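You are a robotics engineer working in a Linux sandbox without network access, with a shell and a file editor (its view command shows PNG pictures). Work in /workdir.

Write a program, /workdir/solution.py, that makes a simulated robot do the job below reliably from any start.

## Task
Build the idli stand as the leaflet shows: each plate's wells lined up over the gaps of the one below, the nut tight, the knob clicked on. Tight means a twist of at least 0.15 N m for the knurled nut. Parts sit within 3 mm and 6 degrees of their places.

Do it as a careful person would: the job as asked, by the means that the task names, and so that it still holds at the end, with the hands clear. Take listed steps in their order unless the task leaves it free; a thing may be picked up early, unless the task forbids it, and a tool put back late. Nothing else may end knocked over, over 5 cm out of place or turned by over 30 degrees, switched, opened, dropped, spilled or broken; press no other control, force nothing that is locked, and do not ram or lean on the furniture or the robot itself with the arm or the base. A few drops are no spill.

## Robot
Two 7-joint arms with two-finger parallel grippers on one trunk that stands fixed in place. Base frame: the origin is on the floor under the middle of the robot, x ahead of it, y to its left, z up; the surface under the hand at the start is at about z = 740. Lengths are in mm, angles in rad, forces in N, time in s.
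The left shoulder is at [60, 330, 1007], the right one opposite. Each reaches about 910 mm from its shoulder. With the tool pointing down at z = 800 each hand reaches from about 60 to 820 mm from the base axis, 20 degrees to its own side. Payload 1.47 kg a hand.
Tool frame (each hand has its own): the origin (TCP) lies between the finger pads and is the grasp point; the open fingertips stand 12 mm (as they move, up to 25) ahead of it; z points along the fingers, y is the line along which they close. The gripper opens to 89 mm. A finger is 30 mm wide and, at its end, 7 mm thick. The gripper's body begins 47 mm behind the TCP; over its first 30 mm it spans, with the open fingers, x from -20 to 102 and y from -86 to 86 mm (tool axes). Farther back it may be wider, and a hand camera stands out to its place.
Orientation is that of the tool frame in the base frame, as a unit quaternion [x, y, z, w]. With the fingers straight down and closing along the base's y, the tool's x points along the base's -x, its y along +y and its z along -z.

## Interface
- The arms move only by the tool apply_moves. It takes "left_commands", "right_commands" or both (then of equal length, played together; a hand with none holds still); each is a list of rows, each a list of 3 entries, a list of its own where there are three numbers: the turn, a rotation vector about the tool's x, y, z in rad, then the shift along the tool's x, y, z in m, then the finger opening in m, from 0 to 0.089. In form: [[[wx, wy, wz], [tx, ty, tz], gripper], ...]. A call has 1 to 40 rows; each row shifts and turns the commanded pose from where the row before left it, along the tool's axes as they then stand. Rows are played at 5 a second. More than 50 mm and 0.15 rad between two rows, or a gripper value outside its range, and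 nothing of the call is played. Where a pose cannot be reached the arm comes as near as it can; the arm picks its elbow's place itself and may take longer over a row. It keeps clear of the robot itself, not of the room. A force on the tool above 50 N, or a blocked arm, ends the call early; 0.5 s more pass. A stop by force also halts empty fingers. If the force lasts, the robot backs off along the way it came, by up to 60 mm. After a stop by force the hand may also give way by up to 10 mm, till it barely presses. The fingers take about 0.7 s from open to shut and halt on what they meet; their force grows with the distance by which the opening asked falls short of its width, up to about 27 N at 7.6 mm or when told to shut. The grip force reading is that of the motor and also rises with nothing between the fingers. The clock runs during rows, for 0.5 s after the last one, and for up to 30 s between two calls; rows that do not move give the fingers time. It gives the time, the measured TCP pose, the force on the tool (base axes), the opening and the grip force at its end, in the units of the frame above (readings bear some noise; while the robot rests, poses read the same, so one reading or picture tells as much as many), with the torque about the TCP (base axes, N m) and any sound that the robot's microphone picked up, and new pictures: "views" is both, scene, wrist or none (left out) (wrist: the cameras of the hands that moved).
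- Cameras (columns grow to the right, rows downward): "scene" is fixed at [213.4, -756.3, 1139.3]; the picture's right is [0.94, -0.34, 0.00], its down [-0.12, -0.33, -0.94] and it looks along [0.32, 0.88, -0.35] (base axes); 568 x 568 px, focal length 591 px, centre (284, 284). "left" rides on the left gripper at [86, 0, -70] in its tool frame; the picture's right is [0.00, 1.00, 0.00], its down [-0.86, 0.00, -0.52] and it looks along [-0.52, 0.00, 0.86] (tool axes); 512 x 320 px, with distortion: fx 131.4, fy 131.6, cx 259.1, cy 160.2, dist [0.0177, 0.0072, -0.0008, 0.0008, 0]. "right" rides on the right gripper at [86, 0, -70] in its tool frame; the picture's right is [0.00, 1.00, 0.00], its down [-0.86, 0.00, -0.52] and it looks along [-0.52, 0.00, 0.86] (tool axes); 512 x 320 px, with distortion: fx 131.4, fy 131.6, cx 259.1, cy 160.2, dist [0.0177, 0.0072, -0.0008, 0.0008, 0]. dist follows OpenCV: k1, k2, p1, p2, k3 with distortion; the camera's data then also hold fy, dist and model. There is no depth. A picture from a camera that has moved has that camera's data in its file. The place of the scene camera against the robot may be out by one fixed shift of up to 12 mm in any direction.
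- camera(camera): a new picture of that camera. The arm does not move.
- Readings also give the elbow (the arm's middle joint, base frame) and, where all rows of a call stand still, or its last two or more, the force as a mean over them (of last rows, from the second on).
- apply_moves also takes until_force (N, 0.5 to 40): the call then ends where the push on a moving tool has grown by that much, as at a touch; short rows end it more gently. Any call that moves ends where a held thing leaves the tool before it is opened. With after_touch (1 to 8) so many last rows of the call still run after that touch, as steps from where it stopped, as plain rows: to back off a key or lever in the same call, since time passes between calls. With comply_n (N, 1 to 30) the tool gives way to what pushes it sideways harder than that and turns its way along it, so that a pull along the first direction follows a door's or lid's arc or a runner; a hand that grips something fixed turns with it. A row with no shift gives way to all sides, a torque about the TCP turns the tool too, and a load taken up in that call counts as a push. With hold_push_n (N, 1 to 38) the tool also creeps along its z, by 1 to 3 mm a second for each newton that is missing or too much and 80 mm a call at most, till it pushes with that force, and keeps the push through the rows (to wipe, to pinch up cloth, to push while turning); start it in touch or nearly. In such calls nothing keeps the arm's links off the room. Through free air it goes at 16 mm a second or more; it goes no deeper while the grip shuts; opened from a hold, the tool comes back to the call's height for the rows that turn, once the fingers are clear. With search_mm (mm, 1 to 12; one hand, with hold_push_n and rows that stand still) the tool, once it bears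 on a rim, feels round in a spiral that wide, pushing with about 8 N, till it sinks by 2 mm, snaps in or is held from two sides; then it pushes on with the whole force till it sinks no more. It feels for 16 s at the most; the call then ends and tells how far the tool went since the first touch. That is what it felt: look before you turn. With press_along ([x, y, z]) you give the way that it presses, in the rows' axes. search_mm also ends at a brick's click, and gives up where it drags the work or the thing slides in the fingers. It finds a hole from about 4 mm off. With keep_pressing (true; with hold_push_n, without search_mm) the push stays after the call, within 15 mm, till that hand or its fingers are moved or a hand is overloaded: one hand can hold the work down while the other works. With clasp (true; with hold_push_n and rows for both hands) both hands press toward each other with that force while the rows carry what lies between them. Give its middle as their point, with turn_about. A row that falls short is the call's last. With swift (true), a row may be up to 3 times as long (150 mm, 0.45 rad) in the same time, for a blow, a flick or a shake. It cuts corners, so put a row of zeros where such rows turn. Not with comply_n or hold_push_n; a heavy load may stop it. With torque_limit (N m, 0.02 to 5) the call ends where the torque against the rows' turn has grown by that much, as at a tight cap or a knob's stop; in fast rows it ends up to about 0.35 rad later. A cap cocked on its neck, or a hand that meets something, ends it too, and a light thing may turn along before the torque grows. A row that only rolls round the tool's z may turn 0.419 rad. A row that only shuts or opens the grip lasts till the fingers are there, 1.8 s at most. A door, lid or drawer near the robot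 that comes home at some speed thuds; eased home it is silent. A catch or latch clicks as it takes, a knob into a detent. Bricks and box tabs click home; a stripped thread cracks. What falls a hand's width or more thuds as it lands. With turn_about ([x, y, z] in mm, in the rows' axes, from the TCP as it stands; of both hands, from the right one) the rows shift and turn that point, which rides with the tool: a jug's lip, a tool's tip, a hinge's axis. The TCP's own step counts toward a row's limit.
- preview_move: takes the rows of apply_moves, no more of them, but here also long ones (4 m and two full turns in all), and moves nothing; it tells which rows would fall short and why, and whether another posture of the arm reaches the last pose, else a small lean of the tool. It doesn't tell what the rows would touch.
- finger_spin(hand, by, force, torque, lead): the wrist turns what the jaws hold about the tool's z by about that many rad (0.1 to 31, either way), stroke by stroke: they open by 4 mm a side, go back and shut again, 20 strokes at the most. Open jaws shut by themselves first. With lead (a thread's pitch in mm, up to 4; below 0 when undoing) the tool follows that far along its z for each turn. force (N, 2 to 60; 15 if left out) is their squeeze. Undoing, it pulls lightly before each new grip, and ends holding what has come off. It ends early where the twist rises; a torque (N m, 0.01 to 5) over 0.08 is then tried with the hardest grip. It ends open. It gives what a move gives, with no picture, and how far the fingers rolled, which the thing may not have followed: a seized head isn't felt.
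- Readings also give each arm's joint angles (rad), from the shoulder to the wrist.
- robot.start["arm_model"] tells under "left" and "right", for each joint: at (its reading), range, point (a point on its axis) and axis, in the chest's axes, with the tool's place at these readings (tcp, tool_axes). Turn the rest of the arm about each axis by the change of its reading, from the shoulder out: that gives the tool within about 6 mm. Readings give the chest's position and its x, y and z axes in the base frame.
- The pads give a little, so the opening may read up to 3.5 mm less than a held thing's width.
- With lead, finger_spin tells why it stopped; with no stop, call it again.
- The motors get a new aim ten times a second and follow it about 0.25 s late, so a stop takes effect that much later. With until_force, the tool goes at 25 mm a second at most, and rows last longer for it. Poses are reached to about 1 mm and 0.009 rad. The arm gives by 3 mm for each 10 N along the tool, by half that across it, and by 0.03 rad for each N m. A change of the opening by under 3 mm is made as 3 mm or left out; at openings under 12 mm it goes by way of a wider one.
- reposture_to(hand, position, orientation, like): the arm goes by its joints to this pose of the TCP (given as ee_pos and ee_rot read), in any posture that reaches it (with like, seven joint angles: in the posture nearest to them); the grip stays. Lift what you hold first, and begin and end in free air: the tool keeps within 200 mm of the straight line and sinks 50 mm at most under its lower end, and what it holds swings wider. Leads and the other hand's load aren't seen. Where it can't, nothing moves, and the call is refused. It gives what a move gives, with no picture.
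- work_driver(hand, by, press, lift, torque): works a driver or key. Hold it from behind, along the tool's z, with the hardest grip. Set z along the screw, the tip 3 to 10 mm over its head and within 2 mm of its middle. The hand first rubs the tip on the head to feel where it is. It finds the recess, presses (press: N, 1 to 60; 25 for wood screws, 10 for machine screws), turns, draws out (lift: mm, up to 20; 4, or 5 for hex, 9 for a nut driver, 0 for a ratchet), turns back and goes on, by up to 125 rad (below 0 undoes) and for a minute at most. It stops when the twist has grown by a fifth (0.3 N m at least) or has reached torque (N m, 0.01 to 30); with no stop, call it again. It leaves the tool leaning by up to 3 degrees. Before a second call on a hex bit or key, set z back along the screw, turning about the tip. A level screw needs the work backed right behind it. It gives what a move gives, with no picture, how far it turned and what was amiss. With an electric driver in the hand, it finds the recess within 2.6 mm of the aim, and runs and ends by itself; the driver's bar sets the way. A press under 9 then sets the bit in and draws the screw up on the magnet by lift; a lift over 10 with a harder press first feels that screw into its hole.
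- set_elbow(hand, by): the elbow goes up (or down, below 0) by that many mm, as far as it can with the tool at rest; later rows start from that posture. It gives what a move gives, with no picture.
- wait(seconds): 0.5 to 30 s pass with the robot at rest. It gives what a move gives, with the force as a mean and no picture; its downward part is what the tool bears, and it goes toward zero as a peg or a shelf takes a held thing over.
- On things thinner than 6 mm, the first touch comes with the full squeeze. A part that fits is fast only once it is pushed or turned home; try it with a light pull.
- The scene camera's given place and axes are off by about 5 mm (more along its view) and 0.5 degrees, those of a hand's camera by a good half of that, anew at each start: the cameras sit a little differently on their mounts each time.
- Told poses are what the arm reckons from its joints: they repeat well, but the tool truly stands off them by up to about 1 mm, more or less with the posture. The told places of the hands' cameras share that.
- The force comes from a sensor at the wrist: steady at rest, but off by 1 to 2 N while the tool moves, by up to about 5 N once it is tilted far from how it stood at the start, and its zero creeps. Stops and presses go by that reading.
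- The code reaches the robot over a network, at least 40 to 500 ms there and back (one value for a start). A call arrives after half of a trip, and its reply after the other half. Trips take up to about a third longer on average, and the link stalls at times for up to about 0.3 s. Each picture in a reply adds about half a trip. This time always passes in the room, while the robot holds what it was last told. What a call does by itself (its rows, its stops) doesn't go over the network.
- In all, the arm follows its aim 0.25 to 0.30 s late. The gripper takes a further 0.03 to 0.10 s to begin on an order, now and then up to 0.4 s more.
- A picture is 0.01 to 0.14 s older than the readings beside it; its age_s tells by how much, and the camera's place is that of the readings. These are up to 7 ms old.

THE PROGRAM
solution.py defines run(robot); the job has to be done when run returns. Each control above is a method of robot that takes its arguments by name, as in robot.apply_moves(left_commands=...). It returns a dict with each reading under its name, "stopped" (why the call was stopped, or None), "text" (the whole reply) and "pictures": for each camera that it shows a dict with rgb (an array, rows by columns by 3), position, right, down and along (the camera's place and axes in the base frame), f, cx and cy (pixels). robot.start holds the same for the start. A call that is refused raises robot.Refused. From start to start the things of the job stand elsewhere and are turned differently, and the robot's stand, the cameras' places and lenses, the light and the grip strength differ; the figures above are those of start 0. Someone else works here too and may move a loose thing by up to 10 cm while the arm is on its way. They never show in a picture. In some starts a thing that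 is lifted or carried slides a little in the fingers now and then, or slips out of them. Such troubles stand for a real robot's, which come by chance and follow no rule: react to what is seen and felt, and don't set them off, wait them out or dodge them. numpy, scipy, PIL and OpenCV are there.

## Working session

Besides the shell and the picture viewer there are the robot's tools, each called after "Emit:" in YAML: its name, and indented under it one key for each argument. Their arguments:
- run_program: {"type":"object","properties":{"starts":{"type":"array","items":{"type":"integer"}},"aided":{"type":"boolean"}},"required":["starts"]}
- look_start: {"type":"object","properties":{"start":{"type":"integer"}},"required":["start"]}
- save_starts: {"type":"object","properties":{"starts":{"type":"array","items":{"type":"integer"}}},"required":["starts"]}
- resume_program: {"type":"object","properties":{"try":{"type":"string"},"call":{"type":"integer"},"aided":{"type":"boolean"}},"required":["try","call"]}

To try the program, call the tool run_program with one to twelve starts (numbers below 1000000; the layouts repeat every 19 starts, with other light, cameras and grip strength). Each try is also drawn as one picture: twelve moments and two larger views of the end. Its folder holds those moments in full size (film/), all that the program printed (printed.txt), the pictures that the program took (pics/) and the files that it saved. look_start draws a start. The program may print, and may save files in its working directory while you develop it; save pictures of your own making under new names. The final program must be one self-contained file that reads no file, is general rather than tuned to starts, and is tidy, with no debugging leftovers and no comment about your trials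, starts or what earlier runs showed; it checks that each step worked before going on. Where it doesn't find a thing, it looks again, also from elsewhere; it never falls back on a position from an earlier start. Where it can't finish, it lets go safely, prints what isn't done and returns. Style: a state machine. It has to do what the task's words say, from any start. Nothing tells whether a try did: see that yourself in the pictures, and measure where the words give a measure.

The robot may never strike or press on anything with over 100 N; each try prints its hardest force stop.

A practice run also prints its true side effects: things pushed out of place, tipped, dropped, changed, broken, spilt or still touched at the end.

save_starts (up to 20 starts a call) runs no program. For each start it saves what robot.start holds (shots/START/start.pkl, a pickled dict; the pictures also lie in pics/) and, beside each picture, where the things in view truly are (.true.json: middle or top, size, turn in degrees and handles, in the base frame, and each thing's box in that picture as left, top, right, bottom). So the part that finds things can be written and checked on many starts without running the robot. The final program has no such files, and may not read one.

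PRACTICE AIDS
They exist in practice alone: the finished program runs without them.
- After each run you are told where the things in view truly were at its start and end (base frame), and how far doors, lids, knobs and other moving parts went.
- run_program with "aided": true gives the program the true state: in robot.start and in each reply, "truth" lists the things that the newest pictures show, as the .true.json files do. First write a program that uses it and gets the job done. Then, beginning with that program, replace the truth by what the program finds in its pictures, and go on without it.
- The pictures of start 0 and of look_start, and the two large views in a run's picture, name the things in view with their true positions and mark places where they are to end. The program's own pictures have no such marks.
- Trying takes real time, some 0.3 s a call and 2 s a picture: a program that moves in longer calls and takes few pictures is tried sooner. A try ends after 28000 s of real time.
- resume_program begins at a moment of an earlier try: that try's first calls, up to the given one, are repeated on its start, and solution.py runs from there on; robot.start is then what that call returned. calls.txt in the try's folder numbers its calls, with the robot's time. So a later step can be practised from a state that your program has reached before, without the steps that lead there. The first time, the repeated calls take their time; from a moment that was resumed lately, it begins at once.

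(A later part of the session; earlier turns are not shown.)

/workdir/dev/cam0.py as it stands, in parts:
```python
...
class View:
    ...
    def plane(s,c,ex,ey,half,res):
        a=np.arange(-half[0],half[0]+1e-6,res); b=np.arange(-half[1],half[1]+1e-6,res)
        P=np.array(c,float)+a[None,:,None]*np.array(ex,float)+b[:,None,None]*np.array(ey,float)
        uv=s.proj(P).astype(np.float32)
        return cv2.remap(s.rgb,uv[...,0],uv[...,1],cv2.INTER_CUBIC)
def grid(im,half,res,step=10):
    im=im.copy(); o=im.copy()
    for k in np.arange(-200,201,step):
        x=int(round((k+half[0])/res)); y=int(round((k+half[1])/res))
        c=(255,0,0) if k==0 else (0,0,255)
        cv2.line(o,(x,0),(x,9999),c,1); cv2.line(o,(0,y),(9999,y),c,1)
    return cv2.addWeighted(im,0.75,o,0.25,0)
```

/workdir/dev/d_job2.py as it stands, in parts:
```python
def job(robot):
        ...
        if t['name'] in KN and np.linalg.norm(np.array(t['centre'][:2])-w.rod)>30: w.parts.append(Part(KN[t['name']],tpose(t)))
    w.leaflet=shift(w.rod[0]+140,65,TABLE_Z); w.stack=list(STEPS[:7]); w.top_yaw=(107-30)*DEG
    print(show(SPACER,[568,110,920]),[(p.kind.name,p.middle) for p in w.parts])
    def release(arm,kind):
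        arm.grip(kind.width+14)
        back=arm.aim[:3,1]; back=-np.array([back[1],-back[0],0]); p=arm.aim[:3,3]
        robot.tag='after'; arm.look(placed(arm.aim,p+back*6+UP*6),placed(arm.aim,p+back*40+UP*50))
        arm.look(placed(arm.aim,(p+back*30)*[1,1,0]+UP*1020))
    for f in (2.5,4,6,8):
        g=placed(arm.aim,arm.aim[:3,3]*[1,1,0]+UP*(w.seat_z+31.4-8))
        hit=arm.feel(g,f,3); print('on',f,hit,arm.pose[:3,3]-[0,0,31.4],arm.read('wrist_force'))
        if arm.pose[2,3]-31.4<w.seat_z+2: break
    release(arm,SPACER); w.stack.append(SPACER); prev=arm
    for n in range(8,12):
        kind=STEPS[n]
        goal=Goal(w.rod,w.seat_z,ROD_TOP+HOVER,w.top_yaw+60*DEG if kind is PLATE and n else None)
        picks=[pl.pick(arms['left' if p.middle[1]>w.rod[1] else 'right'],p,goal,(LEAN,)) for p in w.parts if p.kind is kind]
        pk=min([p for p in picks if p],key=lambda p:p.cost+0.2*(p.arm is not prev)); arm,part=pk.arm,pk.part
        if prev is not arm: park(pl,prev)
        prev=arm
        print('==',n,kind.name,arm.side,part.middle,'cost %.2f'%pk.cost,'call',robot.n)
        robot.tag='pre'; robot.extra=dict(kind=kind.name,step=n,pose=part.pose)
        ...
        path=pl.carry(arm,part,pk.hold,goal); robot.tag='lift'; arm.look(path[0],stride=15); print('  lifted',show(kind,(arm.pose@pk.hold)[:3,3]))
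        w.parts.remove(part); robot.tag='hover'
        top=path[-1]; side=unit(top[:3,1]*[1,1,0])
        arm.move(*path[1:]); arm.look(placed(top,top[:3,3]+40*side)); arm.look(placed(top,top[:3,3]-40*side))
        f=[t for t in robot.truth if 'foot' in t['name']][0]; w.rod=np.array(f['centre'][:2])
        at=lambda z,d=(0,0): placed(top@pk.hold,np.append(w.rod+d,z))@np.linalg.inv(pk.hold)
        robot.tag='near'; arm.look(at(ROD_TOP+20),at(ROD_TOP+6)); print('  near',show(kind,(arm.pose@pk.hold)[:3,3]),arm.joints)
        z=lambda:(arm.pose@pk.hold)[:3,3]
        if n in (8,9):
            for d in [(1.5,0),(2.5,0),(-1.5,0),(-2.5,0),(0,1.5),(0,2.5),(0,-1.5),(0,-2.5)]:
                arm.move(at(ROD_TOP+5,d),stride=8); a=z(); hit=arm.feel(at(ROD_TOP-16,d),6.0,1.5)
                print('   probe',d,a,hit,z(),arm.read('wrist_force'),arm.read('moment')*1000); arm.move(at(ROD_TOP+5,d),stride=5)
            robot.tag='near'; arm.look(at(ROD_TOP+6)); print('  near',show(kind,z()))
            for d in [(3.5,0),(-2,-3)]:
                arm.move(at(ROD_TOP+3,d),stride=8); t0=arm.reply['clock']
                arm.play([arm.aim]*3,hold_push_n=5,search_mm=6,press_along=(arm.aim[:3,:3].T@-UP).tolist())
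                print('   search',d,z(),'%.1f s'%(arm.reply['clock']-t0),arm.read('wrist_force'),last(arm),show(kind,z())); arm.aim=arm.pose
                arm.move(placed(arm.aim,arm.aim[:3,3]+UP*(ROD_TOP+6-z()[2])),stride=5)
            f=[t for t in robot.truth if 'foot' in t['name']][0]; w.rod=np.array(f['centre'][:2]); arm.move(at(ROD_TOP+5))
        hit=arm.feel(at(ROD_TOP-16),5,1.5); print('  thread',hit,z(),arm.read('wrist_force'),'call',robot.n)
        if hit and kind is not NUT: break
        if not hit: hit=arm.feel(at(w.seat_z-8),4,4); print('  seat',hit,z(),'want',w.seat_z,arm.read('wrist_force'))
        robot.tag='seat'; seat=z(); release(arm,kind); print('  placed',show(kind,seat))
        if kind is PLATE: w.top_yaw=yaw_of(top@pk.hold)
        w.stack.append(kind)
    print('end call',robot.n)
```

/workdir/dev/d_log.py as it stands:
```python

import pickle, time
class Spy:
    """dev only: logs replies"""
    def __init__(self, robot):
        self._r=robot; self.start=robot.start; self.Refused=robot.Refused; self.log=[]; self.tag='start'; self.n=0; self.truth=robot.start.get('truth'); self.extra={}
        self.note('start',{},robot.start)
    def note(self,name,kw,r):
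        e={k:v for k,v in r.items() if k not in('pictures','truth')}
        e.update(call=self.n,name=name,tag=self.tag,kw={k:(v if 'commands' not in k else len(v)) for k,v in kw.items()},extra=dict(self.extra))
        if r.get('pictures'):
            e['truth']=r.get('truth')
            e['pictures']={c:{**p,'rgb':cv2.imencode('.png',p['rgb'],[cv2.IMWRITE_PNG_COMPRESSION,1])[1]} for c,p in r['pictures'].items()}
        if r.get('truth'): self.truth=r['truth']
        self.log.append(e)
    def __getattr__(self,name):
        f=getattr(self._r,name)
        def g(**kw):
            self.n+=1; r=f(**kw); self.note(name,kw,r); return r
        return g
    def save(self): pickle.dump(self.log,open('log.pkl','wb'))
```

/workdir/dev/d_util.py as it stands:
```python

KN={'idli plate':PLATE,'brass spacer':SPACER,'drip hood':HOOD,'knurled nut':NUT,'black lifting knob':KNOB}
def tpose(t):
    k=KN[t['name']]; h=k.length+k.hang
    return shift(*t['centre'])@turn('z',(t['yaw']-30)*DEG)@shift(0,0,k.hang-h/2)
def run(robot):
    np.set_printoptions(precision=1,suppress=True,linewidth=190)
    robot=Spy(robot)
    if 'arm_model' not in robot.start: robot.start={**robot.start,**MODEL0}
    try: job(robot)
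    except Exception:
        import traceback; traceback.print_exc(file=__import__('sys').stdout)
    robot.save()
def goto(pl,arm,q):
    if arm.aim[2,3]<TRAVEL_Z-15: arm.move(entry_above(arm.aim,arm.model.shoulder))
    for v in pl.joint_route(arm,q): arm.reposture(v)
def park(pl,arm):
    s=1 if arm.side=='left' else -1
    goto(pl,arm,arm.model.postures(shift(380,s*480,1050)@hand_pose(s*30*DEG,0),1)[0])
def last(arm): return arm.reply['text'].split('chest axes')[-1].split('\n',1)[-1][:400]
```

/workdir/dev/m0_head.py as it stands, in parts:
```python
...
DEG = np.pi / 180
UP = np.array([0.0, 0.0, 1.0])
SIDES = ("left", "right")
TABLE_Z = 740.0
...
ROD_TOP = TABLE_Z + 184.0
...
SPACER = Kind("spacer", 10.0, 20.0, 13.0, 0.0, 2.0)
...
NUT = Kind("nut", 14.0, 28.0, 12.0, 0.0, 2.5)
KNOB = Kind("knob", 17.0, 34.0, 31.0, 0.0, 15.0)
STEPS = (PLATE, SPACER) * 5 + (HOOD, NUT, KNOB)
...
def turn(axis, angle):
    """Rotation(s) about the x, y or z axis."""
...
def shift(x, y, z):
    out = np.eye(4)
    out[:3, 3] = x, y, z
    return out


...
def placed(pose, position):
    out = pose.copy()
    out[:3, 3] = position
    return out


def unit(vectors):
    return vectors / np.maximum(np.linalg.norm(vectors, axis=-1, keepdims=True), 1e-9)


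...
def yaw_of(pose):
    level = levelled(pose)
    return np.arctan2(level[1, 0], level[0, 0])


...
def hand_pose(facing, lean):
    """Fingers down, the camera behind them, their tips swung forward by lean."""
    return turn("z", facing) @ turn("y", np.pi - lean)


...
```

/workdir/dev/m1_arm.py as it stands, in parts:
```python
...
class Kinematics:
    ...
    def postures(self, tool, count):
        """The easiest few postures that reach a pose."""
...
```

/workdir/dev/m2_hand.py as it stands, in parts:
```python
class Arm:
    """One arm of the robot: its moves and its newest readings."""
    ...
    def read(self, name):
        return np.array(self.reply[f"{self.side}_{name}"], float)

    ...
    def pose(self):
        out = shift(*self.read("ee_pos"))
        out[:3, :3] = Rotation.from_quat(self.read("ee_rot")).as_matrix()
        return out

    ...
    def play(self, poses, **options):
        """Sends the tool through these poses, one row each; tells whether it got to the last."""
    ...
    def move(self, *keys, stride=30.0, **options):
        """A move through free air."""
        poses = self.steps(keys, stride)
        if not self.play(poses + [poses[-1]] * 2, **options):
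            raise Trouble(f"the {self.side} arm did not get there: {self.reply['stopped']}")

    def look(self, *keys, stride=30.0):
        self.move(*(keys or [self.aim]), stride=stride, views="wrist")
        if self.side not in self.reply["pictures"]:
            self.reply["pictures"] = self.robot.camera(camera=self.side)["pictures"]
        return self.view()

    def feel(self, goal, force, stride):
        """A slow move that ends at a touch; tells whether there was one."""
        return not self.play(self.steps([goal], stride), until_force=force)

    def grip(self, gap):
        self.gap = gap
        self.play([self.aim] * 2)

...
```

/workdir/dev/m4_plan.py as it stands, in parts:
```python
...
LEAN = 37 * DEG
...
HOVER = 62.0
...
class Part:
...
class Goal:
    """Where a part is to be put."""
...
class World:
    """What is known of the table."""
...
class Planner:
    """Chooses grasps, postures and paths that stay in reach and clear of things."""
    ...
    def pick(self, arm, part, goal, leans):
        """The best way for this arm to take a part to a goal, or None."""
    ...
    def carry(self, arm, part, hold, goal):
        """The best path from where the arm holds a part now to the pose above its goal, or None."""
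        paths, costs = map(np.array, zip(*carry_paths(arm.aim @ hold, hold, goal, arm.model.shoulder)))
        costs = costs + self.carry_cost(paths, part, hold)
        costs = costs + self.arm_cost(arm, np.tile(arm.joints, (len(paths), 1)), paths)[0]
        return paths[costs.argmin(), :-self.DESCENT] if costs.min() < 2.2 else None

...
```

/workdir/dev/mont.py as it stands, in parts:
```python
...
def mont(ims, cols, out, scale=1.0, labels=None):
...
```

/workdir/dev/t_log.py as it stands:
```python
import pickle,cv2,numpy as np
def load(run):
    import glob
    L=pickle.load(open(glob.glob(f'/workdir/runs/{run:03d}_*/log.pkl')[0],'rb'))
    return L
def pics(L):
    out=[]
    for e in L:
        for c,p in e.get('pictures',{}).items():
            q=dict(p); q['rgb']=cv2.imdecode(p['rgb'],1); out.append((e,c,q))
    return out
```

Emit:
resume_program:
  try: "008_start0"
  call: 232
  aided: true

```text
start 0: the program ran to its end; ended at 616 s after 58 calls; force stops 0; side effects: idli plate is still touched; picture: runs/009_start0/film.png
truly, at the start (base frame, mm): idli stand foot middle [568.0, 110.0, 832.0], turned -73.0 degrees; idli plate middle [443.0, 461.0, 759.0], turned 100.0 degrees; brass spacer middle [636.0, 512.0, 755.0], turned 145.0 degrees; idli plate middle [443.0, 289.0, 759.0], turned 165.0 degrees; brass spacer middle [585.0, 250.0, 759.0], turned 90.0 degrees; idli plate middle [597.0, 375.0, 759.0], turned 130.0 degrees; brass spacer middle [645.0, 250.0, 759.0], turned 90.0 degrees; idli plate middle [443.0, -69.0, 759.0], turned -170.0 degrees; brass spacer middle [585.0, -30.0, 759.0], turned 90.0 degrees; idli plate middle [443.0, -241.0, 759.0], turned 115.0 degrees; brass spacer middle [565.0, -286.0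, 755.0], turned -50.0 degrees; drip hood middle [597.0, -155.0, 759.0], turned 90.0 degrees; knurled nut middle [645.0, -30.0, 755.0], turned 90.0 degrees; black lifting knob middle [645.0, -280.0, 764.0], turned 90.0 degrees; hood board middle [520.0, -155.0, 749.0], turned -90.0 degrees; plate board middle [520.0, 375.0, 749.0], turned -90.0 degrees
truly, at the end (base frame, mm): idli stand foot middle [568.0, 110.0, 832.0], turned -73.0 degrees; idli plate middle [568.0, 111.0, 791.0], turned 107.0 degrees; brass spacer middle [568.0, 110.0, 831.0], turned 141.0 degrees; idli plate middle [568.0, 110.0, 767.0], turned 167.0 degrees; brass spacer middle [569.0, 110.0, 783.0], turned 100.0 degrees; idli plate middle [568.0, 110.0, 815.0], turned 166.0 degrees; brass spacer middle [568.0, 111.0, 807.0], turned 97.0 degrees; idli plate middle [570.0, 113.0, 928.0], turned 151.0 degrees; brass spacer middle [568.0, 110.0, 855.0], turned 102.0 degrees; idli plate middle [568.0, 111.0, 839.0], turned 107.0 degrees; brass spacer middle [565.0, -286.0, 755.0], turned -50.0 degrees; drip hood middle [597.0, -155.0, 759.0], turned 90.0 degrees; knurled nut middle [645.0, -30.0, 755.0], turned 90.0 degrees; black lifting knob middle [645.0, -280.0, 764.0], turned 90.0 degrees; idli stand leaflet middle [812.0, 65.0, 873.0], turned -93.0 degrees; hood board middle [520.0, -155.0, 749.0], turned -90.0 degrees
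([568.0, 110.0, 922.0], 103.0, 1, 'foot', [568.0, 110.0, 832.0], -73.0, 0) [('plate', array([443. , -69. , 763.5])), ('spacer', array([ 565., -286.,  755.])), ('hood', array([ 597. , -155. ,  763.5])), ('nut', array([645., -30., 755.])), ('knob', array([ 645., -280.,  764.]))]
on 2.5 True [566.9 105.4 904. ] [-1.4  1.3  0.3]
on 4 True [567.3 105.4 848.8] [-1.1  0.3  1.1]
== 8 plate right [443.  -69.  763.5] cost 0.02 call 7
  grip False 20.8 [0.3 0.2 0.9] [ 0.5  0.3 -0.2  2.3  1.1  0.8  0.8]
  lifted ([443.0, -69.0, 806.0], -170.0, 0, 'foot', [568.0, 110.0, 832.0], -73.0, 0)
  near ([568.0, 110.0, 931.0], 167.0, 0, 'foot', [568.0, 110.0, 832.0], -73.0, 0) [ 0.7  0.4 -0.1  1.7  0.8  0.7  1.8]
   probe (1.5, 0) [570.  110.5 929.3] True [570.4 110.6 925.2] [-1.7 -0.3  1.1] [ -30. -190. -160.]
   probe (2.5, 0) [569.5 109.3 928.5] True [568.7 109.9 922.6] [-2.4 -0.1 -0.6] [ -70. -170. -150.]
   probe (-1.5, 0) [567.6 110.1 929.9] False [567.7 110.4 909.8] [-1.9  0.2 -0.1] [-110. -210. -180.]
   probe (-2.5, 0) [566.5 109.8 931.3] False [566.9 110.2 909.6] [-0.9 -0.1 -0.3] [-100. -140. -110.]
   probe (0, 1.5) [569.4 111.3 931.6] True [569.1 111.6 924. ] [-2.2 -0.5 -0.1] [ -60. -200. -170.]
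   probe (0, 2.5) [568.1 112.5 929.8] False [568.1 110.8 909.5] [-2.3 -3.4  0.7] [-140. -140. -130.]
   probe (0, -1.5) [568.3 108.6 930.8] True [569.  109.  925.6] [-1.8  0.5  0.8] [ -60. -190. -160.]
   probe (0, -2.5) [566.7 107.2 929.1] True [567.2 107.6 925.9] [-1.8  0.1  1.7] [ -70. -190. -150.]
  near ([568.0, 109.0, 929.0], 166.0, 8, 'foot', [568.0, 110.0, 832.0], -73.0, 0)
   search (3.5, 0) [567.7 110.8 863.2] 9.8 s [-1.7 -0.4  1.4] stopped in row 3 (right hand): it sank and bears again, or is held from two sides; the commanded pose is now the measured one ([568.0, 111.0, 863.0], 165.0, 3, 'foot', [568.0, 110.0, 832.0], -73.0, 0)
   search (-2, -3) [567.  107.1 917.9] 6.1 s [-0.6  0.2  1.8] stopped in row 3 (right hand): it sank and bears again, or is held from two sides; the commanded pose is now the measured one ([568.0, 111.0, 920.0], 150.0, 25, 'foot', [568.0, 110.0, 832.0], -73.0, 0)
  thread True [568.4 109.3 926.4] [-1.6 -0.9  0.9] call 58
end call 58
```

```bash
cd /workdir; sed -n '232,242p' runs/009_start0/calls.txt
cd dev; python3 - <<'E'
s=open('d_job2.py').read()
a=s.index("    for f in (2.5,4,6,8):"); b=s.index("    for n in range(8,12):")
s=s[:a]+'''    w.stack.append(SPACER); arm.gap=34; park(pl,arm); prev=arms['left']; arm=prev; arm.gap=89
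    for dist,lean in ((70,0),):
        tip=np.append(w.rod,ROD_TOP)
        cam=shift(86,0,-70)
        T=hand_pose(-60*DEG,0)
        T=placed(T,tip+np.array([-np.cos(-60*DEG),-np.sin(-60*DEG),0])*(-30)+UP*40)
        goto(pl,arm,arm.model.postures(placed(T,T[:3,3]+UP*60),1)[0]); robot.tag='tip'; arm.look(T); arm.look(placed(T,T[:3,3]-UP*45+np.array([np.cos(-60*DEG),np.sin(-60*DEG),0])*10))
        arm.move(T,placed(T,T[:3,3]+UP*60))
'''+s[b:]
a=s.index("        if n in (8,9):"); b=s.index("        if hit and kind is not NUT")
s=s[:a]+'''        for d in [(0,0),(-1,0),(1,0),(0,1),(0,-1)]:
            d=np.array(d,float); want=w.rod+d
            arm.move(at(ROD_TOP+10,d),stride=4); e1=z()[:2]-want
            arm.move(at(ROD_TOP+7,d-e1),stride=2); e2=z()[:2]-want
            arm.move(at(ROD_TOP+4,d-e1-e2),stride=2); e3=z()[:2]-want
            hit=arm.feel(at(ROD_TOP-5,d-e1-e2-e3*0.5),2.0,0.6); print('  thread',d,e1,e2,e3,hit,z(),arm.read('wrist_force'),'call',robot.n)
            if not hit: break
        d=z()[:2]-w.rod
        if kind is NUT: hit=arm.feel(placed(arm.aim,arm.aim[:3,3]-UP*20),2.5,0.8); print('  nut',hit,z(),arm.read('wrist_force'),'call',robot.n)
'''+s[b:]
open('d_job2.py','w').write(s)
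E
cat m0_head.py m1_arm.py d_cam.py m2_hand.py m4_plan.py d_log.py d_model.py d_util.py d_job2.py > ../solution.py; python3 -m py_compile ../solution.py
```

```text
232 500.1 s apply_moves
233 500.3 s camera
234 500.6 s camera
235 502.4 s apply_moves
236 507.6 s apply_moves
237 508.9 s apply_moves
238 510.6 s apply_moves
239 512.6 s apply_moves
240 514.5 s reposture_to
241 517.2 s apply_moves
242 519.1 s apply_moves
```

Emit:
resume_program:
  try: "009_start0"
  call: 239
  aided: true

```text
start 0: the program ran to its end; ended at 755 s after 130 calls; force stops 0; side effects: none; picture: runs/010_start0/film.png
truly, at the start (base frame, mm): idli stand foot middle [568.0, 110.0, 832.0], turned -73.0 degrees; idli plate middle [443.0, 461.0, 759.0], turned 100.0 degrees; brass spacer middle [636.0, 512.0, 755.0], turned 145.0 degrees; idli plate middle [443.0, 289.0, 759.0], turned 165.0 degrees; brass spacer middle [585.0, 250.0, 759.0], turned 90.0 degrees; idli plate middle [597.0, 375.0, 759.0], turned 130.0 degrees; brass spacer middle [645.0, 250.0, 759.0], turned 90.0 degrees; idli plate middle [443.0, -69.0, 759.0], turned -170.0 degrees; brass spacer middle [585.0, -30.0, 759.0], turned 90.0 degrees; idli plate middle [443.0, -241.0, 759.0], turned 115.0 degrees; brass spacer middle [565.0, -286.0, 755.0], turned -50.0 degrees; drip hood middle [597.0, -155.0, 759.0], turned 90.0 degrees; knurled nut middle [645.0, -30.0, 755.0], turned 90.0 degrees; black lifting knob middle [645.0, -280.0, 764.0], turned 90.0 degrees; hood board middle [520.0, -155.0, 749.0], turned -90.0 degrees; plate board middle [520.0, 375.0, 749.0], turned -90.0 degrees
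truly, at the end (base frame, mm): idli stand foot middle [568.0, 110.0, 832.0], turned -73.0 degrees; idli plate middle [568.0, 111.0, 791.0], turned 107.0 degrees; idli plate middle [568.0, 110.0, 767.0], turned 167.0 degrees; idli plate middle [568.0, 110.0, 815.0], turned 166.0 degrees; idli plate middle [568.0, 110.0, 863.0], turned 166.0 degrees; brass spacer middle [569.0, 110.0, 855.0], turned 103.0 degrees; idli plate middle [568.0, 111.0, 839.0], turned 107.0 degrees; drip hood middle [568.0, 111.0, 887.0], turned 81.0 degrees; knurled nut middle [568.0, 110.0, 910.0], turned 85.0 degrees; black lifting knob middle [645.0, -280.0, 764.0], turned 90.0 degrees; idli stand leaflet middle [812.0, 65.0, 873.0], turned -93.0 degrees; plate board middle [520.0, 375.0, 749.0], turned -90.0 degrees; hood board middle [520.0, -155.0, 749.0], turned -90.0 degrees

== 8 plate right [443.  -69.  763.5] cost 0.02 call 22
  grip False 20.8 [-0.2  0.   0.6] [ 0.6  0.3 -0.2  2.3  1.1  0.8  0.8]
  lifted ([443.0, -69.0, 806.0], -170.0, 0, 'foot', [568.0, 110.0, 832.0], -73.0, 0)
  near ([569.0, 111.0, 931.0], 167.0, 0, 'foot', [568.0, 110.0, 832.0], -73.0, 0) [ 0.7  0.4 -0.1  1.7  0.8  0.7  1.8]
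  thread [0. 0.] [0.3 0.7] [-0.1 -0.3] [-0.2 -0.1] False [568.  110.5 919.5] [-1.9  0.2 -0.3] call 44
  seat True [568.3 110.8 894.1] want 862.0 [-1.1  0.1 -0.5]
  placed ([568.0, 110.0, 863.0], 166.0, 0, 'foot', [568.0, 110.0, 832.0], -73.0, 0)
== 9 spacer right [ 565. -286.  755.] cost 0.00 call 49
  grip False 18.9 [-0.  -0.5  0.4] [ 0.2  0.4 -0.2  2.2  1.3  0.7  0.9]
  lifted ([566.0, -286.0, 805.0], -51.0, 0, 'foot', [568.0, 110.0, 832.0], -73.0, 0)
  near ([569.0, 111.0, 936.0], -50.0, 0, 'foot', [568.0, 110.0, 832.0], -73.0, 0) [0.6 0.3 0.1 1.9 0.6 0.4 2.3]
  thread [0. 0.] [0.2 0.1] [-0.   0.1] [0.3 0. ] True [568.  110.2 922.5] [-1.5  0.6  0.5] call 68
  thread [-1.  0.] [-0.7 -0.4] [0.3 0.2] [0.4 0.2] False [567.5 110.2 920.2] [-1.4  0.5  1.1] call 72
  seat True [568.  110.  892.9] want 873.0 [-1.3  0.1  0.5]
  placed ([568.0, 110.0, 879.0], -55.0, 0, 'foot', [568.0, 110.0, 832.0], -73.0, 0)
== 10 hood right [ 597.  -155.   763.5] cost 0.00 call 77
  grip False 20.0 [ 0.4 -0.1  0.8] [ 0.1  0.6 -0.   1.7  0.8  1.   0.9]
  lifted ([596.0, -154.0, 805.0], 85.0, 1, 'foot', [568.0, 110.0, 832.0], -73.0, 0)
  near ([568.0, 112.0, 931.0], 82.0, 1, 'foot', [568.0, 110.0, 832.0], -73.0, 0) [0.5 0.5 0.1 1.5 0.7 1.  1.6]
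  thread [0. 0.] [0.7 0.6] [-0.8 -0.2] [ 0.2 -0.1] True [568.6 110.1 921.3] [-1.6 -0.2 -0.2] call 97
  thread [-1.  0.] [-0.7  1. ] [ 0.6 -0.5] [-0.1  0.9] False [567.7 109.5 919.6] [-1.6 -0.3 -0.6] call 101
  seat True [568.  109.7 886.8] want 886.0 [-1.4  0.3  0.5]
  placed ([568.0, 111.0, 887.0], 81.0, 0, 'foot', [568.0, 110.0, 832.0], -73.0, 0)
== 11 nut right [645. -30. 755.] cost 0.00 call 106
  grip False 25.9 [0.  0.6 0.6] [ 0.5  0.7 -0.   1.8  1.3  0.4  1.4]
  lifted ([645.0, -30.0, 805.0], 84.0, 1, 'foot', [568.0, 110.0, 832.0], -73.0, 0)
  near ([569.0, 110.0, 936.0], 85.0, 1, 'foot', [568.0, 110.0, 832.0], -73.0, 0) [ 0.8  0.3 -0.1  1.8  0.7  0.4  2.2]
  thread [0. 0.] [0.5 0.3] [0.3 0.5] [-0.  -0.4] False [568.5 111.3 919.1] [-0.9  0.3  0.3] call 125
  nut True [568.  111.  904.6] [-0.8  0.7  1. ] call 126
  placed ([568.0, 110.0, 910.0], 85.0, 0, 'foot', [568.0, 110.0, 832.0], -73.0, 0)
end call 130
```

```bash
cd /workdir/dev; python3 -c "
from t_log import *; from mont import mont; from cam0 import *
L=load(10); P=pics(L)
for i,(e,c,p) in enumerate(P):
    if c!='scene': print(i,e['call'],e['tag'],c,e.get(c+'_ee_pos'),e['extra'].get('kind'),end=' | ')
ims=[]
for e,c,p in P:
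    if e['tag']=='tip':
        v=View(p); d=np.array([568,110,0.])-v.pos*[1,1,0]; d/=np.linalg.norm(d)
        ims.append(p['rgb']); ims.append(grid(v.plane([568,110,894],[d[1],-d[0],0],[0,0,-1],(50,40),0.25),(50,40),0.25))
mont(ims,2,'/tmp/a.png',1.3)
"
```

```text
0 0 start right [561.6, 75.3, 1020.2] None | 3 14 tip left [583.1, 84.3, 963.9] None | 4 15 tip left [588.1, 75.3, 919.1] None | 5 27 pre right [405.0, -83.7, 870.4] plate | 6 28 pre right [483.2, -62.9, 870.3] plate | 7 29 pre right [444.5, -73.2, 821.1] plate | 8 33 grip right [443.9, -73.2, 791.0] plate | 9 34 lift right [444.0, -72.8, 838.3] plate | 11 37 hover right [527.7, 111.0, 1019.0] plate | 12 38 hover right [607.7, 100.1, 1019.3] plate | 13 39 near right [567.5, 106.3, 963.3] plate | 15 47 after right [561.7, 66.9, 976.7] plate | 16 48 after right [563.1, 76.3, 1019.9] plate | 18 51 pre right [527.9, -270.0, 860.0] spacer | 19 52 pre right [597.2, -310.2, 859.5] spacer | 20 53 pre right [562.7, -290.4, 809.8] spacer | 21 57 grip right [562.8, -290.3, 780.3] spacer | 22 58 lift right [563.0, -290.0, 830.1] spacer | 24 61 hover right [530.7, 125.5, 1017.0] spacer | 25 62 hover right [600.6, 86.4, 1017.1] spacer | 26 63 near right [566.1, 106.1, 960.9] spacer | 28 75 after right [546.3, 70.4, 974.3] spacer | 29 76 after right [550.9, 79.7, 1020.6] spacer | 31 80 pre right [559.6, -169.4, 872.0] hood | 32 81 pre right [636.7, -149.0, 871.7] hood | 33 82 pre right [598.2, -159.3, 822.2] hood | 34 86 grip right [598.5, -159.3, 792.2] hood | 35 87 lift right [598.0, -159.0, 838.8] hood | 37 90 hover right [529.6, 98.4, 1019.2] hood | 38 91 hover right [608.5, 113.1, 1019.8] hood | 39 92 near right [568.7, 106.3, 964.0] hood | 41 104 after right [576.5, 66.3, 970.3] hood | 42 105 after right [574.6, 75.7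, 1019.6] hood | 44 108 pre right [608.3, -13.3, 860.6] nut | 45 109 pre right [677.5, -53.4, 860.8] nut | 46 110 pre right [642.2, -34.1, 810.4] nut | 47 114 grip right [642.9, -33.2, 781.3] nut | 48 115 lift right [642.8, -33.4, 831.3] nut | 50 118 hover right [531.2, 126.4, 1017.5] nut | 51 119 hover right [601.4, 87.5, 1017.9] nut | 52 120 near right [566.3, 106.8, 962.2] nut | 54 128 after right [546.8, 71.3, 986.9] nut | 55 129 after right [552.2, 80.1, 1020.5] nut | 
```

View /tmp/a.png

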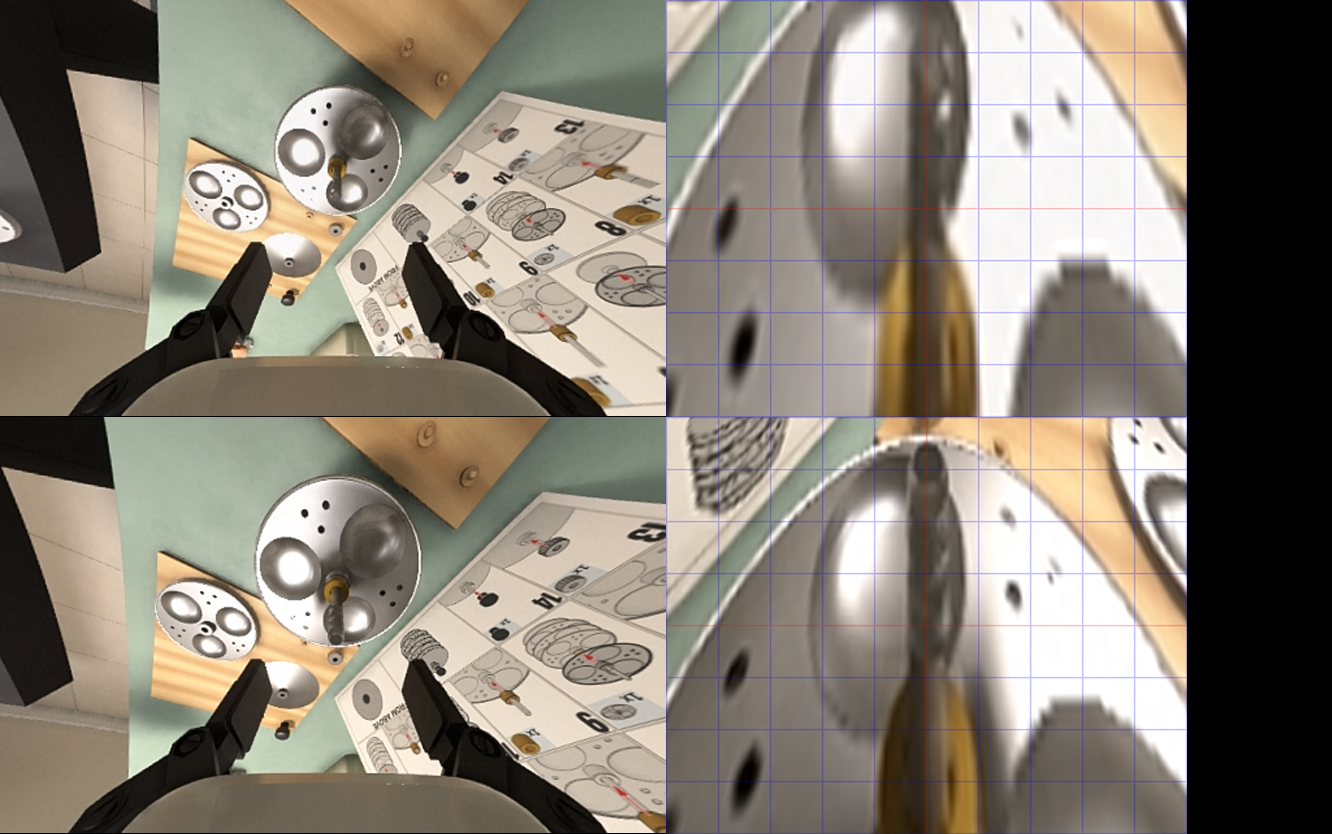

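```bash
cd /workdir; tail -2 runs/010_start0/calls.txt
cd dev; cat > d_job3.py <<'E'

def job(robot):
    arms={h:Arm(robot,h) for h in SIDES}; w=World(); pl=Planner(w); arm=arms['right']
    robot.camera(camera='scene')
    def show():
        robot.camera(camera='scene')
        return [(t['name'][-5:],t['centre'][2] if 'kn' not in t['name'] else t['centre'],t['yaw'],t['tilt']) for t in sorted(robot.truth,key=lambda t:t['centre'][2]) if abs(t['centre'][0]-568)<20 and abs(t['centre'][1]-110)<20 and 'spacer' not in t['name']]
    w.rod=np.array([568,110.]); w.leaflet=shift(w.rod[0]+140,65,TABLE_Z); w.stack=list(STEPS[:11])
    w.parts=[Part(KNOB,tpose(t)) for t in robot.truth if 'knob' in t['name']]
    park(pl,arm); arm=arms['left']
    T=shift(568,110.3,904+3+25.2)@hand_pose(-20*DEG,0)
    arm.gap=44; goto(pl,arm,arm.model.postures(placed(T,T[:3,3]+UP*80),1)[0]); robot.tag='nut'; arm.look(placed(T,T[:3,3]+UP*30)); arm.look(T,stride=6); print(arm.joints,show(),'call',robot.n)
    for k in range(4):
        t0=arm.reply['clock']
        arm.reply=robot.finger_spin(hand='left',by=15,force=15,torque=0.2,lead=1.25); arm.aim=arm.pose; arm.gap=arm.opening
        print('spin %.0f s'%(arm.reply['clock']-t0),arm.pose[:3,3],arm.opening,arm.read('moment')*1000,arm.joints,last(arm),arm.reply['stopped'],[k for k in arm.reply if not k.startswith(('left','right'))],show(),'call',robot.n)
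        if arm.reply['stopped']: break
    arm.look(placed(arm.aim,arm.aim[:3,3]+UP*80))
    print('end call',robot.n)
E
cat m0_head.py m1_arm.py d_cam.py m2_hand.py m4_plan.py d_log.py d_model.py d_util.py d_job3.py > ../solution.py; python3 -m py_compile ../solution.py
```

```text
368 754.6 s apply_moves
369 754.9 s camera
```

Emit:
resume_program:
  try: "010_start0"
  call: 369
  aided: true

```text
start 0: the program ran to its end; ended at 949 s after 19 calls; force stops 0; side effects: none; picture: runs/011_start0/film.png
truly, at the start (base frame, mm): idli stand foot middle [568.0, 110.0, 832.0], turned -73.0 degrees; idli plate middle [443.0, 461.0, 759.0], turned 100.0 degrees; brass spacer middle [636.0, 512.0, 755.0], turned 145.0 degrees; idli plate middle [443.0, 289.0, 759.0], turned 165.0 degrees; brass spacer middle [585.0, 250.0, 759.0], turned 90.0 degrees; idli plate middle [597.0, 375.0, 759.0], turned 130.0 degrees; brass spacer middle [645.0, 250.0, 759.0], turned 90.0 degrees; idli plate middle [443.0, -69.0, 759.0], turned -170.0 degrees; brass spacer middle [585.0, -30.0, 759.0], turned 90.0 degrees; idli plate middle [443.0, -241.0, 759.0], turned 115.0 degrees; brass spacer middle [565.0, -286.0, 755.0], turned -50.0 degrees; drip hood middle [597.0, -155.0, 759.0], turned 90.0 degrees; knurled nut middle [645.0, -30.0, 755.0], turned 90.0 degrees; black lifting knob middle [645.0, -280.0, 764.0], turned 90.0 degrees; hood board middle [520.0, -155.0, 749.0], turned -90.0 degrees; plate board middle [520.0, 375.0, 749.0], turned -90.0 degrees
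truly, at the end (base frame, mm): idli stand foot middle [568.0, 110.0, 832.0], turned -73.0 degrees; idli plate middle [568.0, 111.0, 791.0], turned 107.0 degrees; idli plate middle [568.0, 110.0, 767.0], turned 167.0 degrees; idli plate middle [568.0, 110.0, 815.0], turned 166.0 degrees; idli plate middle [568.0, 110.0, 863.0], turned 165.0 degrees; idli plate middle [568.0, 111.0, 839.0], turned 106.0 degrees; drip hood middle [567.0, 110.0, 886.0], turned 80.0 degrees; knurled nut middle [568.0, 110.0, 902.0], turned 25.0 degrees; black lifting knob middle [645.0, -280.0, 764.0], turned 90.0 degrees; idli stand leaflet middle [812.0, 65.0, 873.0], turned -93.0 degrees; hood board middle [520.0, -155.0, 749.0], turned -90.0 degrees; plate board middle [520.0, 375.0, 749.0], turned -90.0 degrees; folded orange t-shirt middle [535.0, -694.0, 771.0], turned -89.0 degrees; folded white t-shirt middle [545.0, -690.0, 750.0], turned -91.0 degrees
[-0.6  0.7  1.2  1.7 -0.6  1.2 -2.7] [('plate', 767.0, 167.0, 0), ('plate', 791.0, 107.0, 0), ('plate', 815.0, 166.0, 0), (' foot', 832.0, -73.0, 0), ('plate', 839.0, 107.0, 0), ('plate', 863.0, 166.0, 0), (' hood', 887.0, 81.0, 0), ('d nut', [568.0, 110.0, 910.0], 85.0, 0)] call 12
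spin 61 s [568.1 110.1 930.1] 41.3 [ -70. -130.  -10.] [-0.2  0.4  0.7  1.7 -0.3  1.1 -2.2] fingers rolled: 14.992
strokes: 6 None ['stopped', 'text', 'clock', 'chest position', 'chest axes', 'fingers rolled', 'strokes', 'truth', 'pictures'] [('plate', 767.0, 167.0, 0), ('plate', 791.0, 107.0, 0), ('plate', 815.0, 166.0, 0), (' foot', 832.0, -73.0, 0), ('plate', 839.0, 107.0, 0), ('plate', 863.0, 166.0, 0), (' hood', 887.0, 81.0, 0), ('d nut', [568.0, 110.0, 907.0], -47.0, 0)] call 14
spin 60 s [568.  109.8 927.1] 39.2 [-50. -90. -10.] [ 0.   0.3  0.4  1.7 -0.2  1.1 -1.6] fingers rolled: 14.992
strokes: 6 None ['stopped', 'text', 'clock', 'chest position', 'chest axes', 'fingers rolled', 'strokes', 'truth', 'pictures'] [('plate', 767.0, 167.0, 0), ('plate', 791.0, 107.0, 0), ('plate', 815.0, 166.0, 0), (' foot', 832.0, -73.0, 0), ('plate', 839.0, 107.0, 0), ('plate', 863.0, 166.0, 0), (' hood', 887.0, 81.0, 0), ('d nut', [568.0, 110.0, 904.0], 174.0, 0)] call 16
spin 50 s [567.9 109.6 924.9] 39.7 [-80. -80.   0.] [ 0.2  0.3  0.2  1.7 -0.1  1.1 -0.3] fingers rolled: 8.116
strokes: 5
stopped: the twist at the wrist rose to the torque asked for the twist at the wrist rose to the torque asked for ['stopped', 'text', 'clock', 'chest position', 'chest axes', 'fingers rolled', 'strokes', 'truth', 'pictures'] [('plate', 767.0, 167.0, 0), ('plate', 791.0, 107.0, 0), ('plate', 815.0, 166.0, 0), (' foot', 832.0, -73.0, 0), ('plate', 839.0, 106.0, 0), ('plate', 863.0, 165.0, 0), (' hood', 886.0, 80.0, 0), ('d nut', [568.0, 110.0, 902.0], 25.0, 0)] call 18
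end call 19
```

```bash
cd /workdir; tail -1 runs/011_start0/calls.txt
cd dev; cat > d_job4.py <<'E'

def job(robot):
    arms={h:Arm(robot,h) for h in SIDES}; w=World(); pl=Planner(w); arm=arms['left']
    robot.camera(camera='scene')
    def show(names=('nut','foot','knob','hood')):
        robot.camera(camera='scene')
        return [(t['name'][-5:],t['centre'],t['yaw'],t['tilt']) for t in robot.truth if any(n in t['name'] for n in names) and 'board' not in t['name']]
    w.rod=np.array([568,110.]); w.leaflet=shift(w.rod[0]+140,65,TABLE_Z); w.stack=list(STEPS[:12])
    w.parts=[Part(KNOB,tpose(t)) for t in robot.truth if 'knob' in t['name']]
    arm.gap=44; arm.move(placed(arm.aim,[568,110,896+3+25.2]),stride=10); arm.move(arm.aim@turn('z',-0.8)); arm.grip(0); print(arm.opening,arm.read('moment'),show())
    for k in range(16):
        arm.play([arm.aim@turn('z',0.02)]+[arm.aim@turn('z',0.02)]*2); m=arm.read('moment'); print(k,'%.2f'%m[2],'%.3f'%yaw_of(arm.pose@turn('y',np.pi)),last(arm)[:80],show(('nut','foot')) if k%3==2 else '')
        if abs(m[2])>0.42: break
    print(show()); arm.grip(44); arm.move(placed(arm.aim,arm.aim[:3,3]+UP*90)); print(show(),'call',robot.n); park(pl,arm)
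    arm=arms['right']; kind=KNOB; goal=Goal(w.rod,ROD_TOP-15,ROD_TOP+HOVER); pk=pl.pick(arm,w.parts[0],goal,(LEAN,)); part=pk.part
    robot.tag='pre'; robot.extra=dict(kind=kind.name,step=12,pose=part.pose)
    arm.gap=60; goto(pl,arm,pk.entry)
    arm.look(*pk.way_down[:2]); arm.look(pk.way_down[2]); arm.gap=kind.width+14; arm.look(pk.way_down[3])
    grasp=part.pose@np.linalg.inv(pk.hold)
    arm.move(placed(grasp,grasp[:3,3]+12*UP)); hit=arm.feel(grasp,3,2.5); robot.tag='open'; arm.look(); arm.grip(0)
    print('  grip',hit,arm.opening,(arm.pose-grasp)[:3,3],arm.joints)
    robot.tag='grip'; arm.look()
    path=pl.carry(arm,part,pk.hold,goal); robot.tag='lift'; arm.look(path[0],stride=15); print('  lifted',show(('knob',)))
    w.parts.remove(part); robot.tag='hover'
    top=path[-1]; side=unit(top[:3,1]*[1,1,0])
    arm.move(*path[1:]); arm.look(placed(top,top[:3,3]+40*side)); arm.look(placed(top,top[:3,3]-40*side))
    at=lambda z,d=(0,0): placed(top@pk.hold,np.append(w.rod+d,z))@np.linalg.inv(pk.hold)
    robot.tag='near'; arm.look(at(ROD_TOP+20),at(ROD_TOP+6)); print('  near',show(('knob',)))
    z=lambda:(arm.pose@pk.hold)[:3,3]
    for d in [(0,0),(-1,0),(1,0),(0,1),(0,-1)]:
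        d=np.array(d,float); want=w.rod+d
        arm.move(at(ROD_TOP+10,d),stride=4); e1=z()[:2]-want
        arm.move(at(ROD_TOP+7,d-e1),stride=2); e2=z()[:2]-want
        arm.move(at(ROD_TOP+4,d-e1-e2),stride=2); e3=z()[:2]-want
        hit=arm.feel(at(ROD_TOP-20,d-e1-e2-e3*0.5),2.0,0.6); print('  thread',d,hit,z(),arm.read('wrist_force'),last(arm)[:60],show(('knob',)),'call',robot.n)
        if z()[2]<ROD_TOP-4: break
    arm.grip(kind.width+14); print(show(('knob',)))
    back=arm.aim[:3,1]; back=-np.array([back[1],-back[0],0]); p=arm.aim[:3,3]
    robot.tag='after'; arm.look(placed(arm.aim,p+back*6+UP*6),placed(arm.aim,p+back*40+UP*50)); print(show(('knob',)),'call',robot.n)
    park(pl,arm); arm=arms['left']; arm.gap=0; arm.grip(0)
    T=shift(568,110,955+25.5)@hand_pose(-20*DEG,0); w.stack.append(KNOB)
    goto(pl,arm,arm.model.postures(placed(T,T[:3,3]+UP*40),1)[0]); arm.look(T)
    for f in (3,6,10,15,20,28):
        hit=arm.feel(placed(T,T[:3,3]-UP*25),f,0.8); print('press',f,hit,arm.pose[2,3]-25.5,arm.read('wrist_force'),last(arm)[:200],[k for k in arm.reply if not k.startswith(('left','right'))],show(('knob',)))
        if 'click' in arm.reply['text']: break
    arm.look(placed(T,T[:3,3]+UP*40)); print(show())
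    print('end call',robot.n)
E
cat m0_head.py m1_arm.py d_cam.py m2_hand.py m4_plan.py d_log.py d_model.py d_util.py d_job4.py > ../solution.py; python3 -m py_compile ../solution.py
```

```text
388 948.6 s apply_moves
```

Emit:
resume_program:
  try: "011_start0"
  call: 388
  aided: true

```text
start 0: the program ran to its end; ended at 1097 s after 93 calls; force stops 0; side effects: none; picture: runs/012_start0/film.png
truly, at the start (base frame, mm): idli stand foot middle [568.0, 110.0, 832.0], turned -73.0 degrees; idli plate middle [443.0, 461.0, 759.0], turned 100.0 degrees; brass spacer middle [636.0, 512.0, 755.0], turned 145.0 degrees; idli plate middle [443.0, 289.0, 759.0], turned 165.0 degrees; brass spacer middle [585.0, 250.0, 759.0], turned 90.0 degrees; idli plate middle [597.0, 375.0, 759.0], turned 130.0 degrees; brass spacer middle [645.0, 250.0, 759.0], turned 90.0 degrees; idli plate middle [443.0, -69.0, 759.0], turned -170.0 degrees; brass spacer middle [585.0, -30.0, 759.0], turned 90.0 degrees; idli plate middle [443.0, -241.0, 759.0], turned 115.0 degrees; brass spacer middle [565.0, -286.0, 755.0], turned -50.0 degrees; drip hood middle [597.0, -155.0, 759.0], turned 90.0 degrees; knurled nut middle [645.0, -30.0, 755.0], turned 90.0 degrees; black lifting knob middle [645.0, -280.0, 764.0], turned 90.0 degrees; hood board middle [520.0, -155.0, 749.0], turned -90.0 degrees; plate board middle [520.0, 375.0, 749.0], turned -90.0 degrees
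truly, at the end (base frame, mm): idli stand foot middle [568.0, 111.0, 832.0], turned -75.0 degrees; idli plate middle [568.0, 112.0, 791.0], turned 104.0 degrees; idli plate middle [568.0, 111.0, 767.0], turned 165.0 degrees; idli plate middle [568.0, 110.0, 815.0], turned 162.0 degrees; idli plate middle [568.0, 111.0, 863.0], turned 161.0 degrees; idli plate middle [568.0, 112.0, 839.0], turned 102.0 degrees; drip hood middle [567.0, 111.0, 886.0], turned 76.0 degrees; knurled nut middle [568.0, 111.0, 902.0], turned 7.0 degrees; black lifting knob middle [568.0, 111.0, 928.0], turned 91.0 degrees; idli stand leaflet middle [812.0, 65.0, 873.0], turned -93.0 degrees; plate board middle [520.0, 375.0, 749.0], turned -90.0 degrees; hood board middle [520.0, -155.0, 749.0], turned -90.0 degrees; folded orange t-shirt middle [535.0, -694.0, 771.0], turned -89.0 degrees; folded white t-shirt middle [545.0, -690.0, 750.0], turned -91.0 degrees
manded pose now lies on the row's line, as far along as the tool got ['stopped', 'text', 'clock', 'chest position', 'chest axes', 'stopped in row 18 (left hand)', 'truth', 'pictures'] [(' knob', [568.0, 111.0, 929.0], 91.0, 0)]
press 6 True 943.4 [-1.4  0.3  0.6] stopped in row 6 (left hand): the force on the tool changed by as much as was asked; the commanded pose now lies on the row's line, as far along as the tool got ['stopped', 'text', 'clock', 'chest position', 'chest axes', 'stopped in row 6 (left hand)', 'truth', 'pictures'] [(' knob', [568.0, 111.0, 929.0], 91.0, 0)]
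press 10 True 943.4 [-1.3  0.7  0.8] stopped in row 9 (left hand): the force on the tool changed by as much as was asked; the commanded pose now lies on the row's line, as far along as the tool got ['stopped', 'text', 'clock', 'chest position', 'chest axes', 'stopped in row 9 (left hand)', 'truth', 'pictures'] [(' knob', [568.0, 111.0, 929.0], 91.0, 0)]
press 15 True 942.2 [-1.4 -0.2 -0.1] heard: snap
stopped in row 14 (left hand): the force on the tool changed by as much as was asked; the commanded pose now lies on the row's line, as far along as the tool got ['stopped', 'text', 'clock', 'chest position', 'chest axes', 'heard', 'stopped in row 14 (left hand)', 'truth', 'pictures'] [(' knob', [568.0, 111.0, 928.0], 91.0, 0)]
press 20 True 942.1 [-1.3  0.9  1. ] stopped in row 16 (left hand): the force on the tool changed by as much as was asked; the commanded pose now lies on the row's line, as far along as the tool got ['stopped', 'text', 'clock', 'chest position', 'chest axes', 'stopped in row 16 (left hand)', 'truth', 'pictures'] [(' knob', [568.0, 111.0, 928.0], 91.0, 0)]
press 28 True 942.0 [-5.5  4.1 21.6] : [[1.0, 0.0, 0.0005], [0.0, 1.0, 0.0], [-0.0005, 0.0, 1.0]] ['stopped', 'text', 'clock', 'chest position', 'chest axes', 'truth', 'pictures'] [(' knob', [568.0, 111.0, 928.0], 91.0, 0)]
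Traceback (most recent call last):
  File "solution.py", line 616, in run
    try: job(robot)
         ~~~^^^^^^^
  File "solution.py", line 672, in job
    arm.look(placed(T,T[:3,3]+UP*40)); print(show())
    ~~~~~~~~^^^^^^^^^^^^^^^^^^^^^^^^^
  File "solution.py", line 314, in look
    self.move(*(keys or [self.aim]), stride=stride, views="wrist")
    ~~~~~~~~~^^^^^^^^^^^^^^^^^^^^^^^^^^^^^^^^^^^^^^^^^^^^^^^^^^^^^
  File "solution.py", line 311, in move
    raise Trouble(f"the {self.side} arm did not get there: {self.reply['stopped']}")
<run_path>.Trouble: the left arm did not get there: None
```

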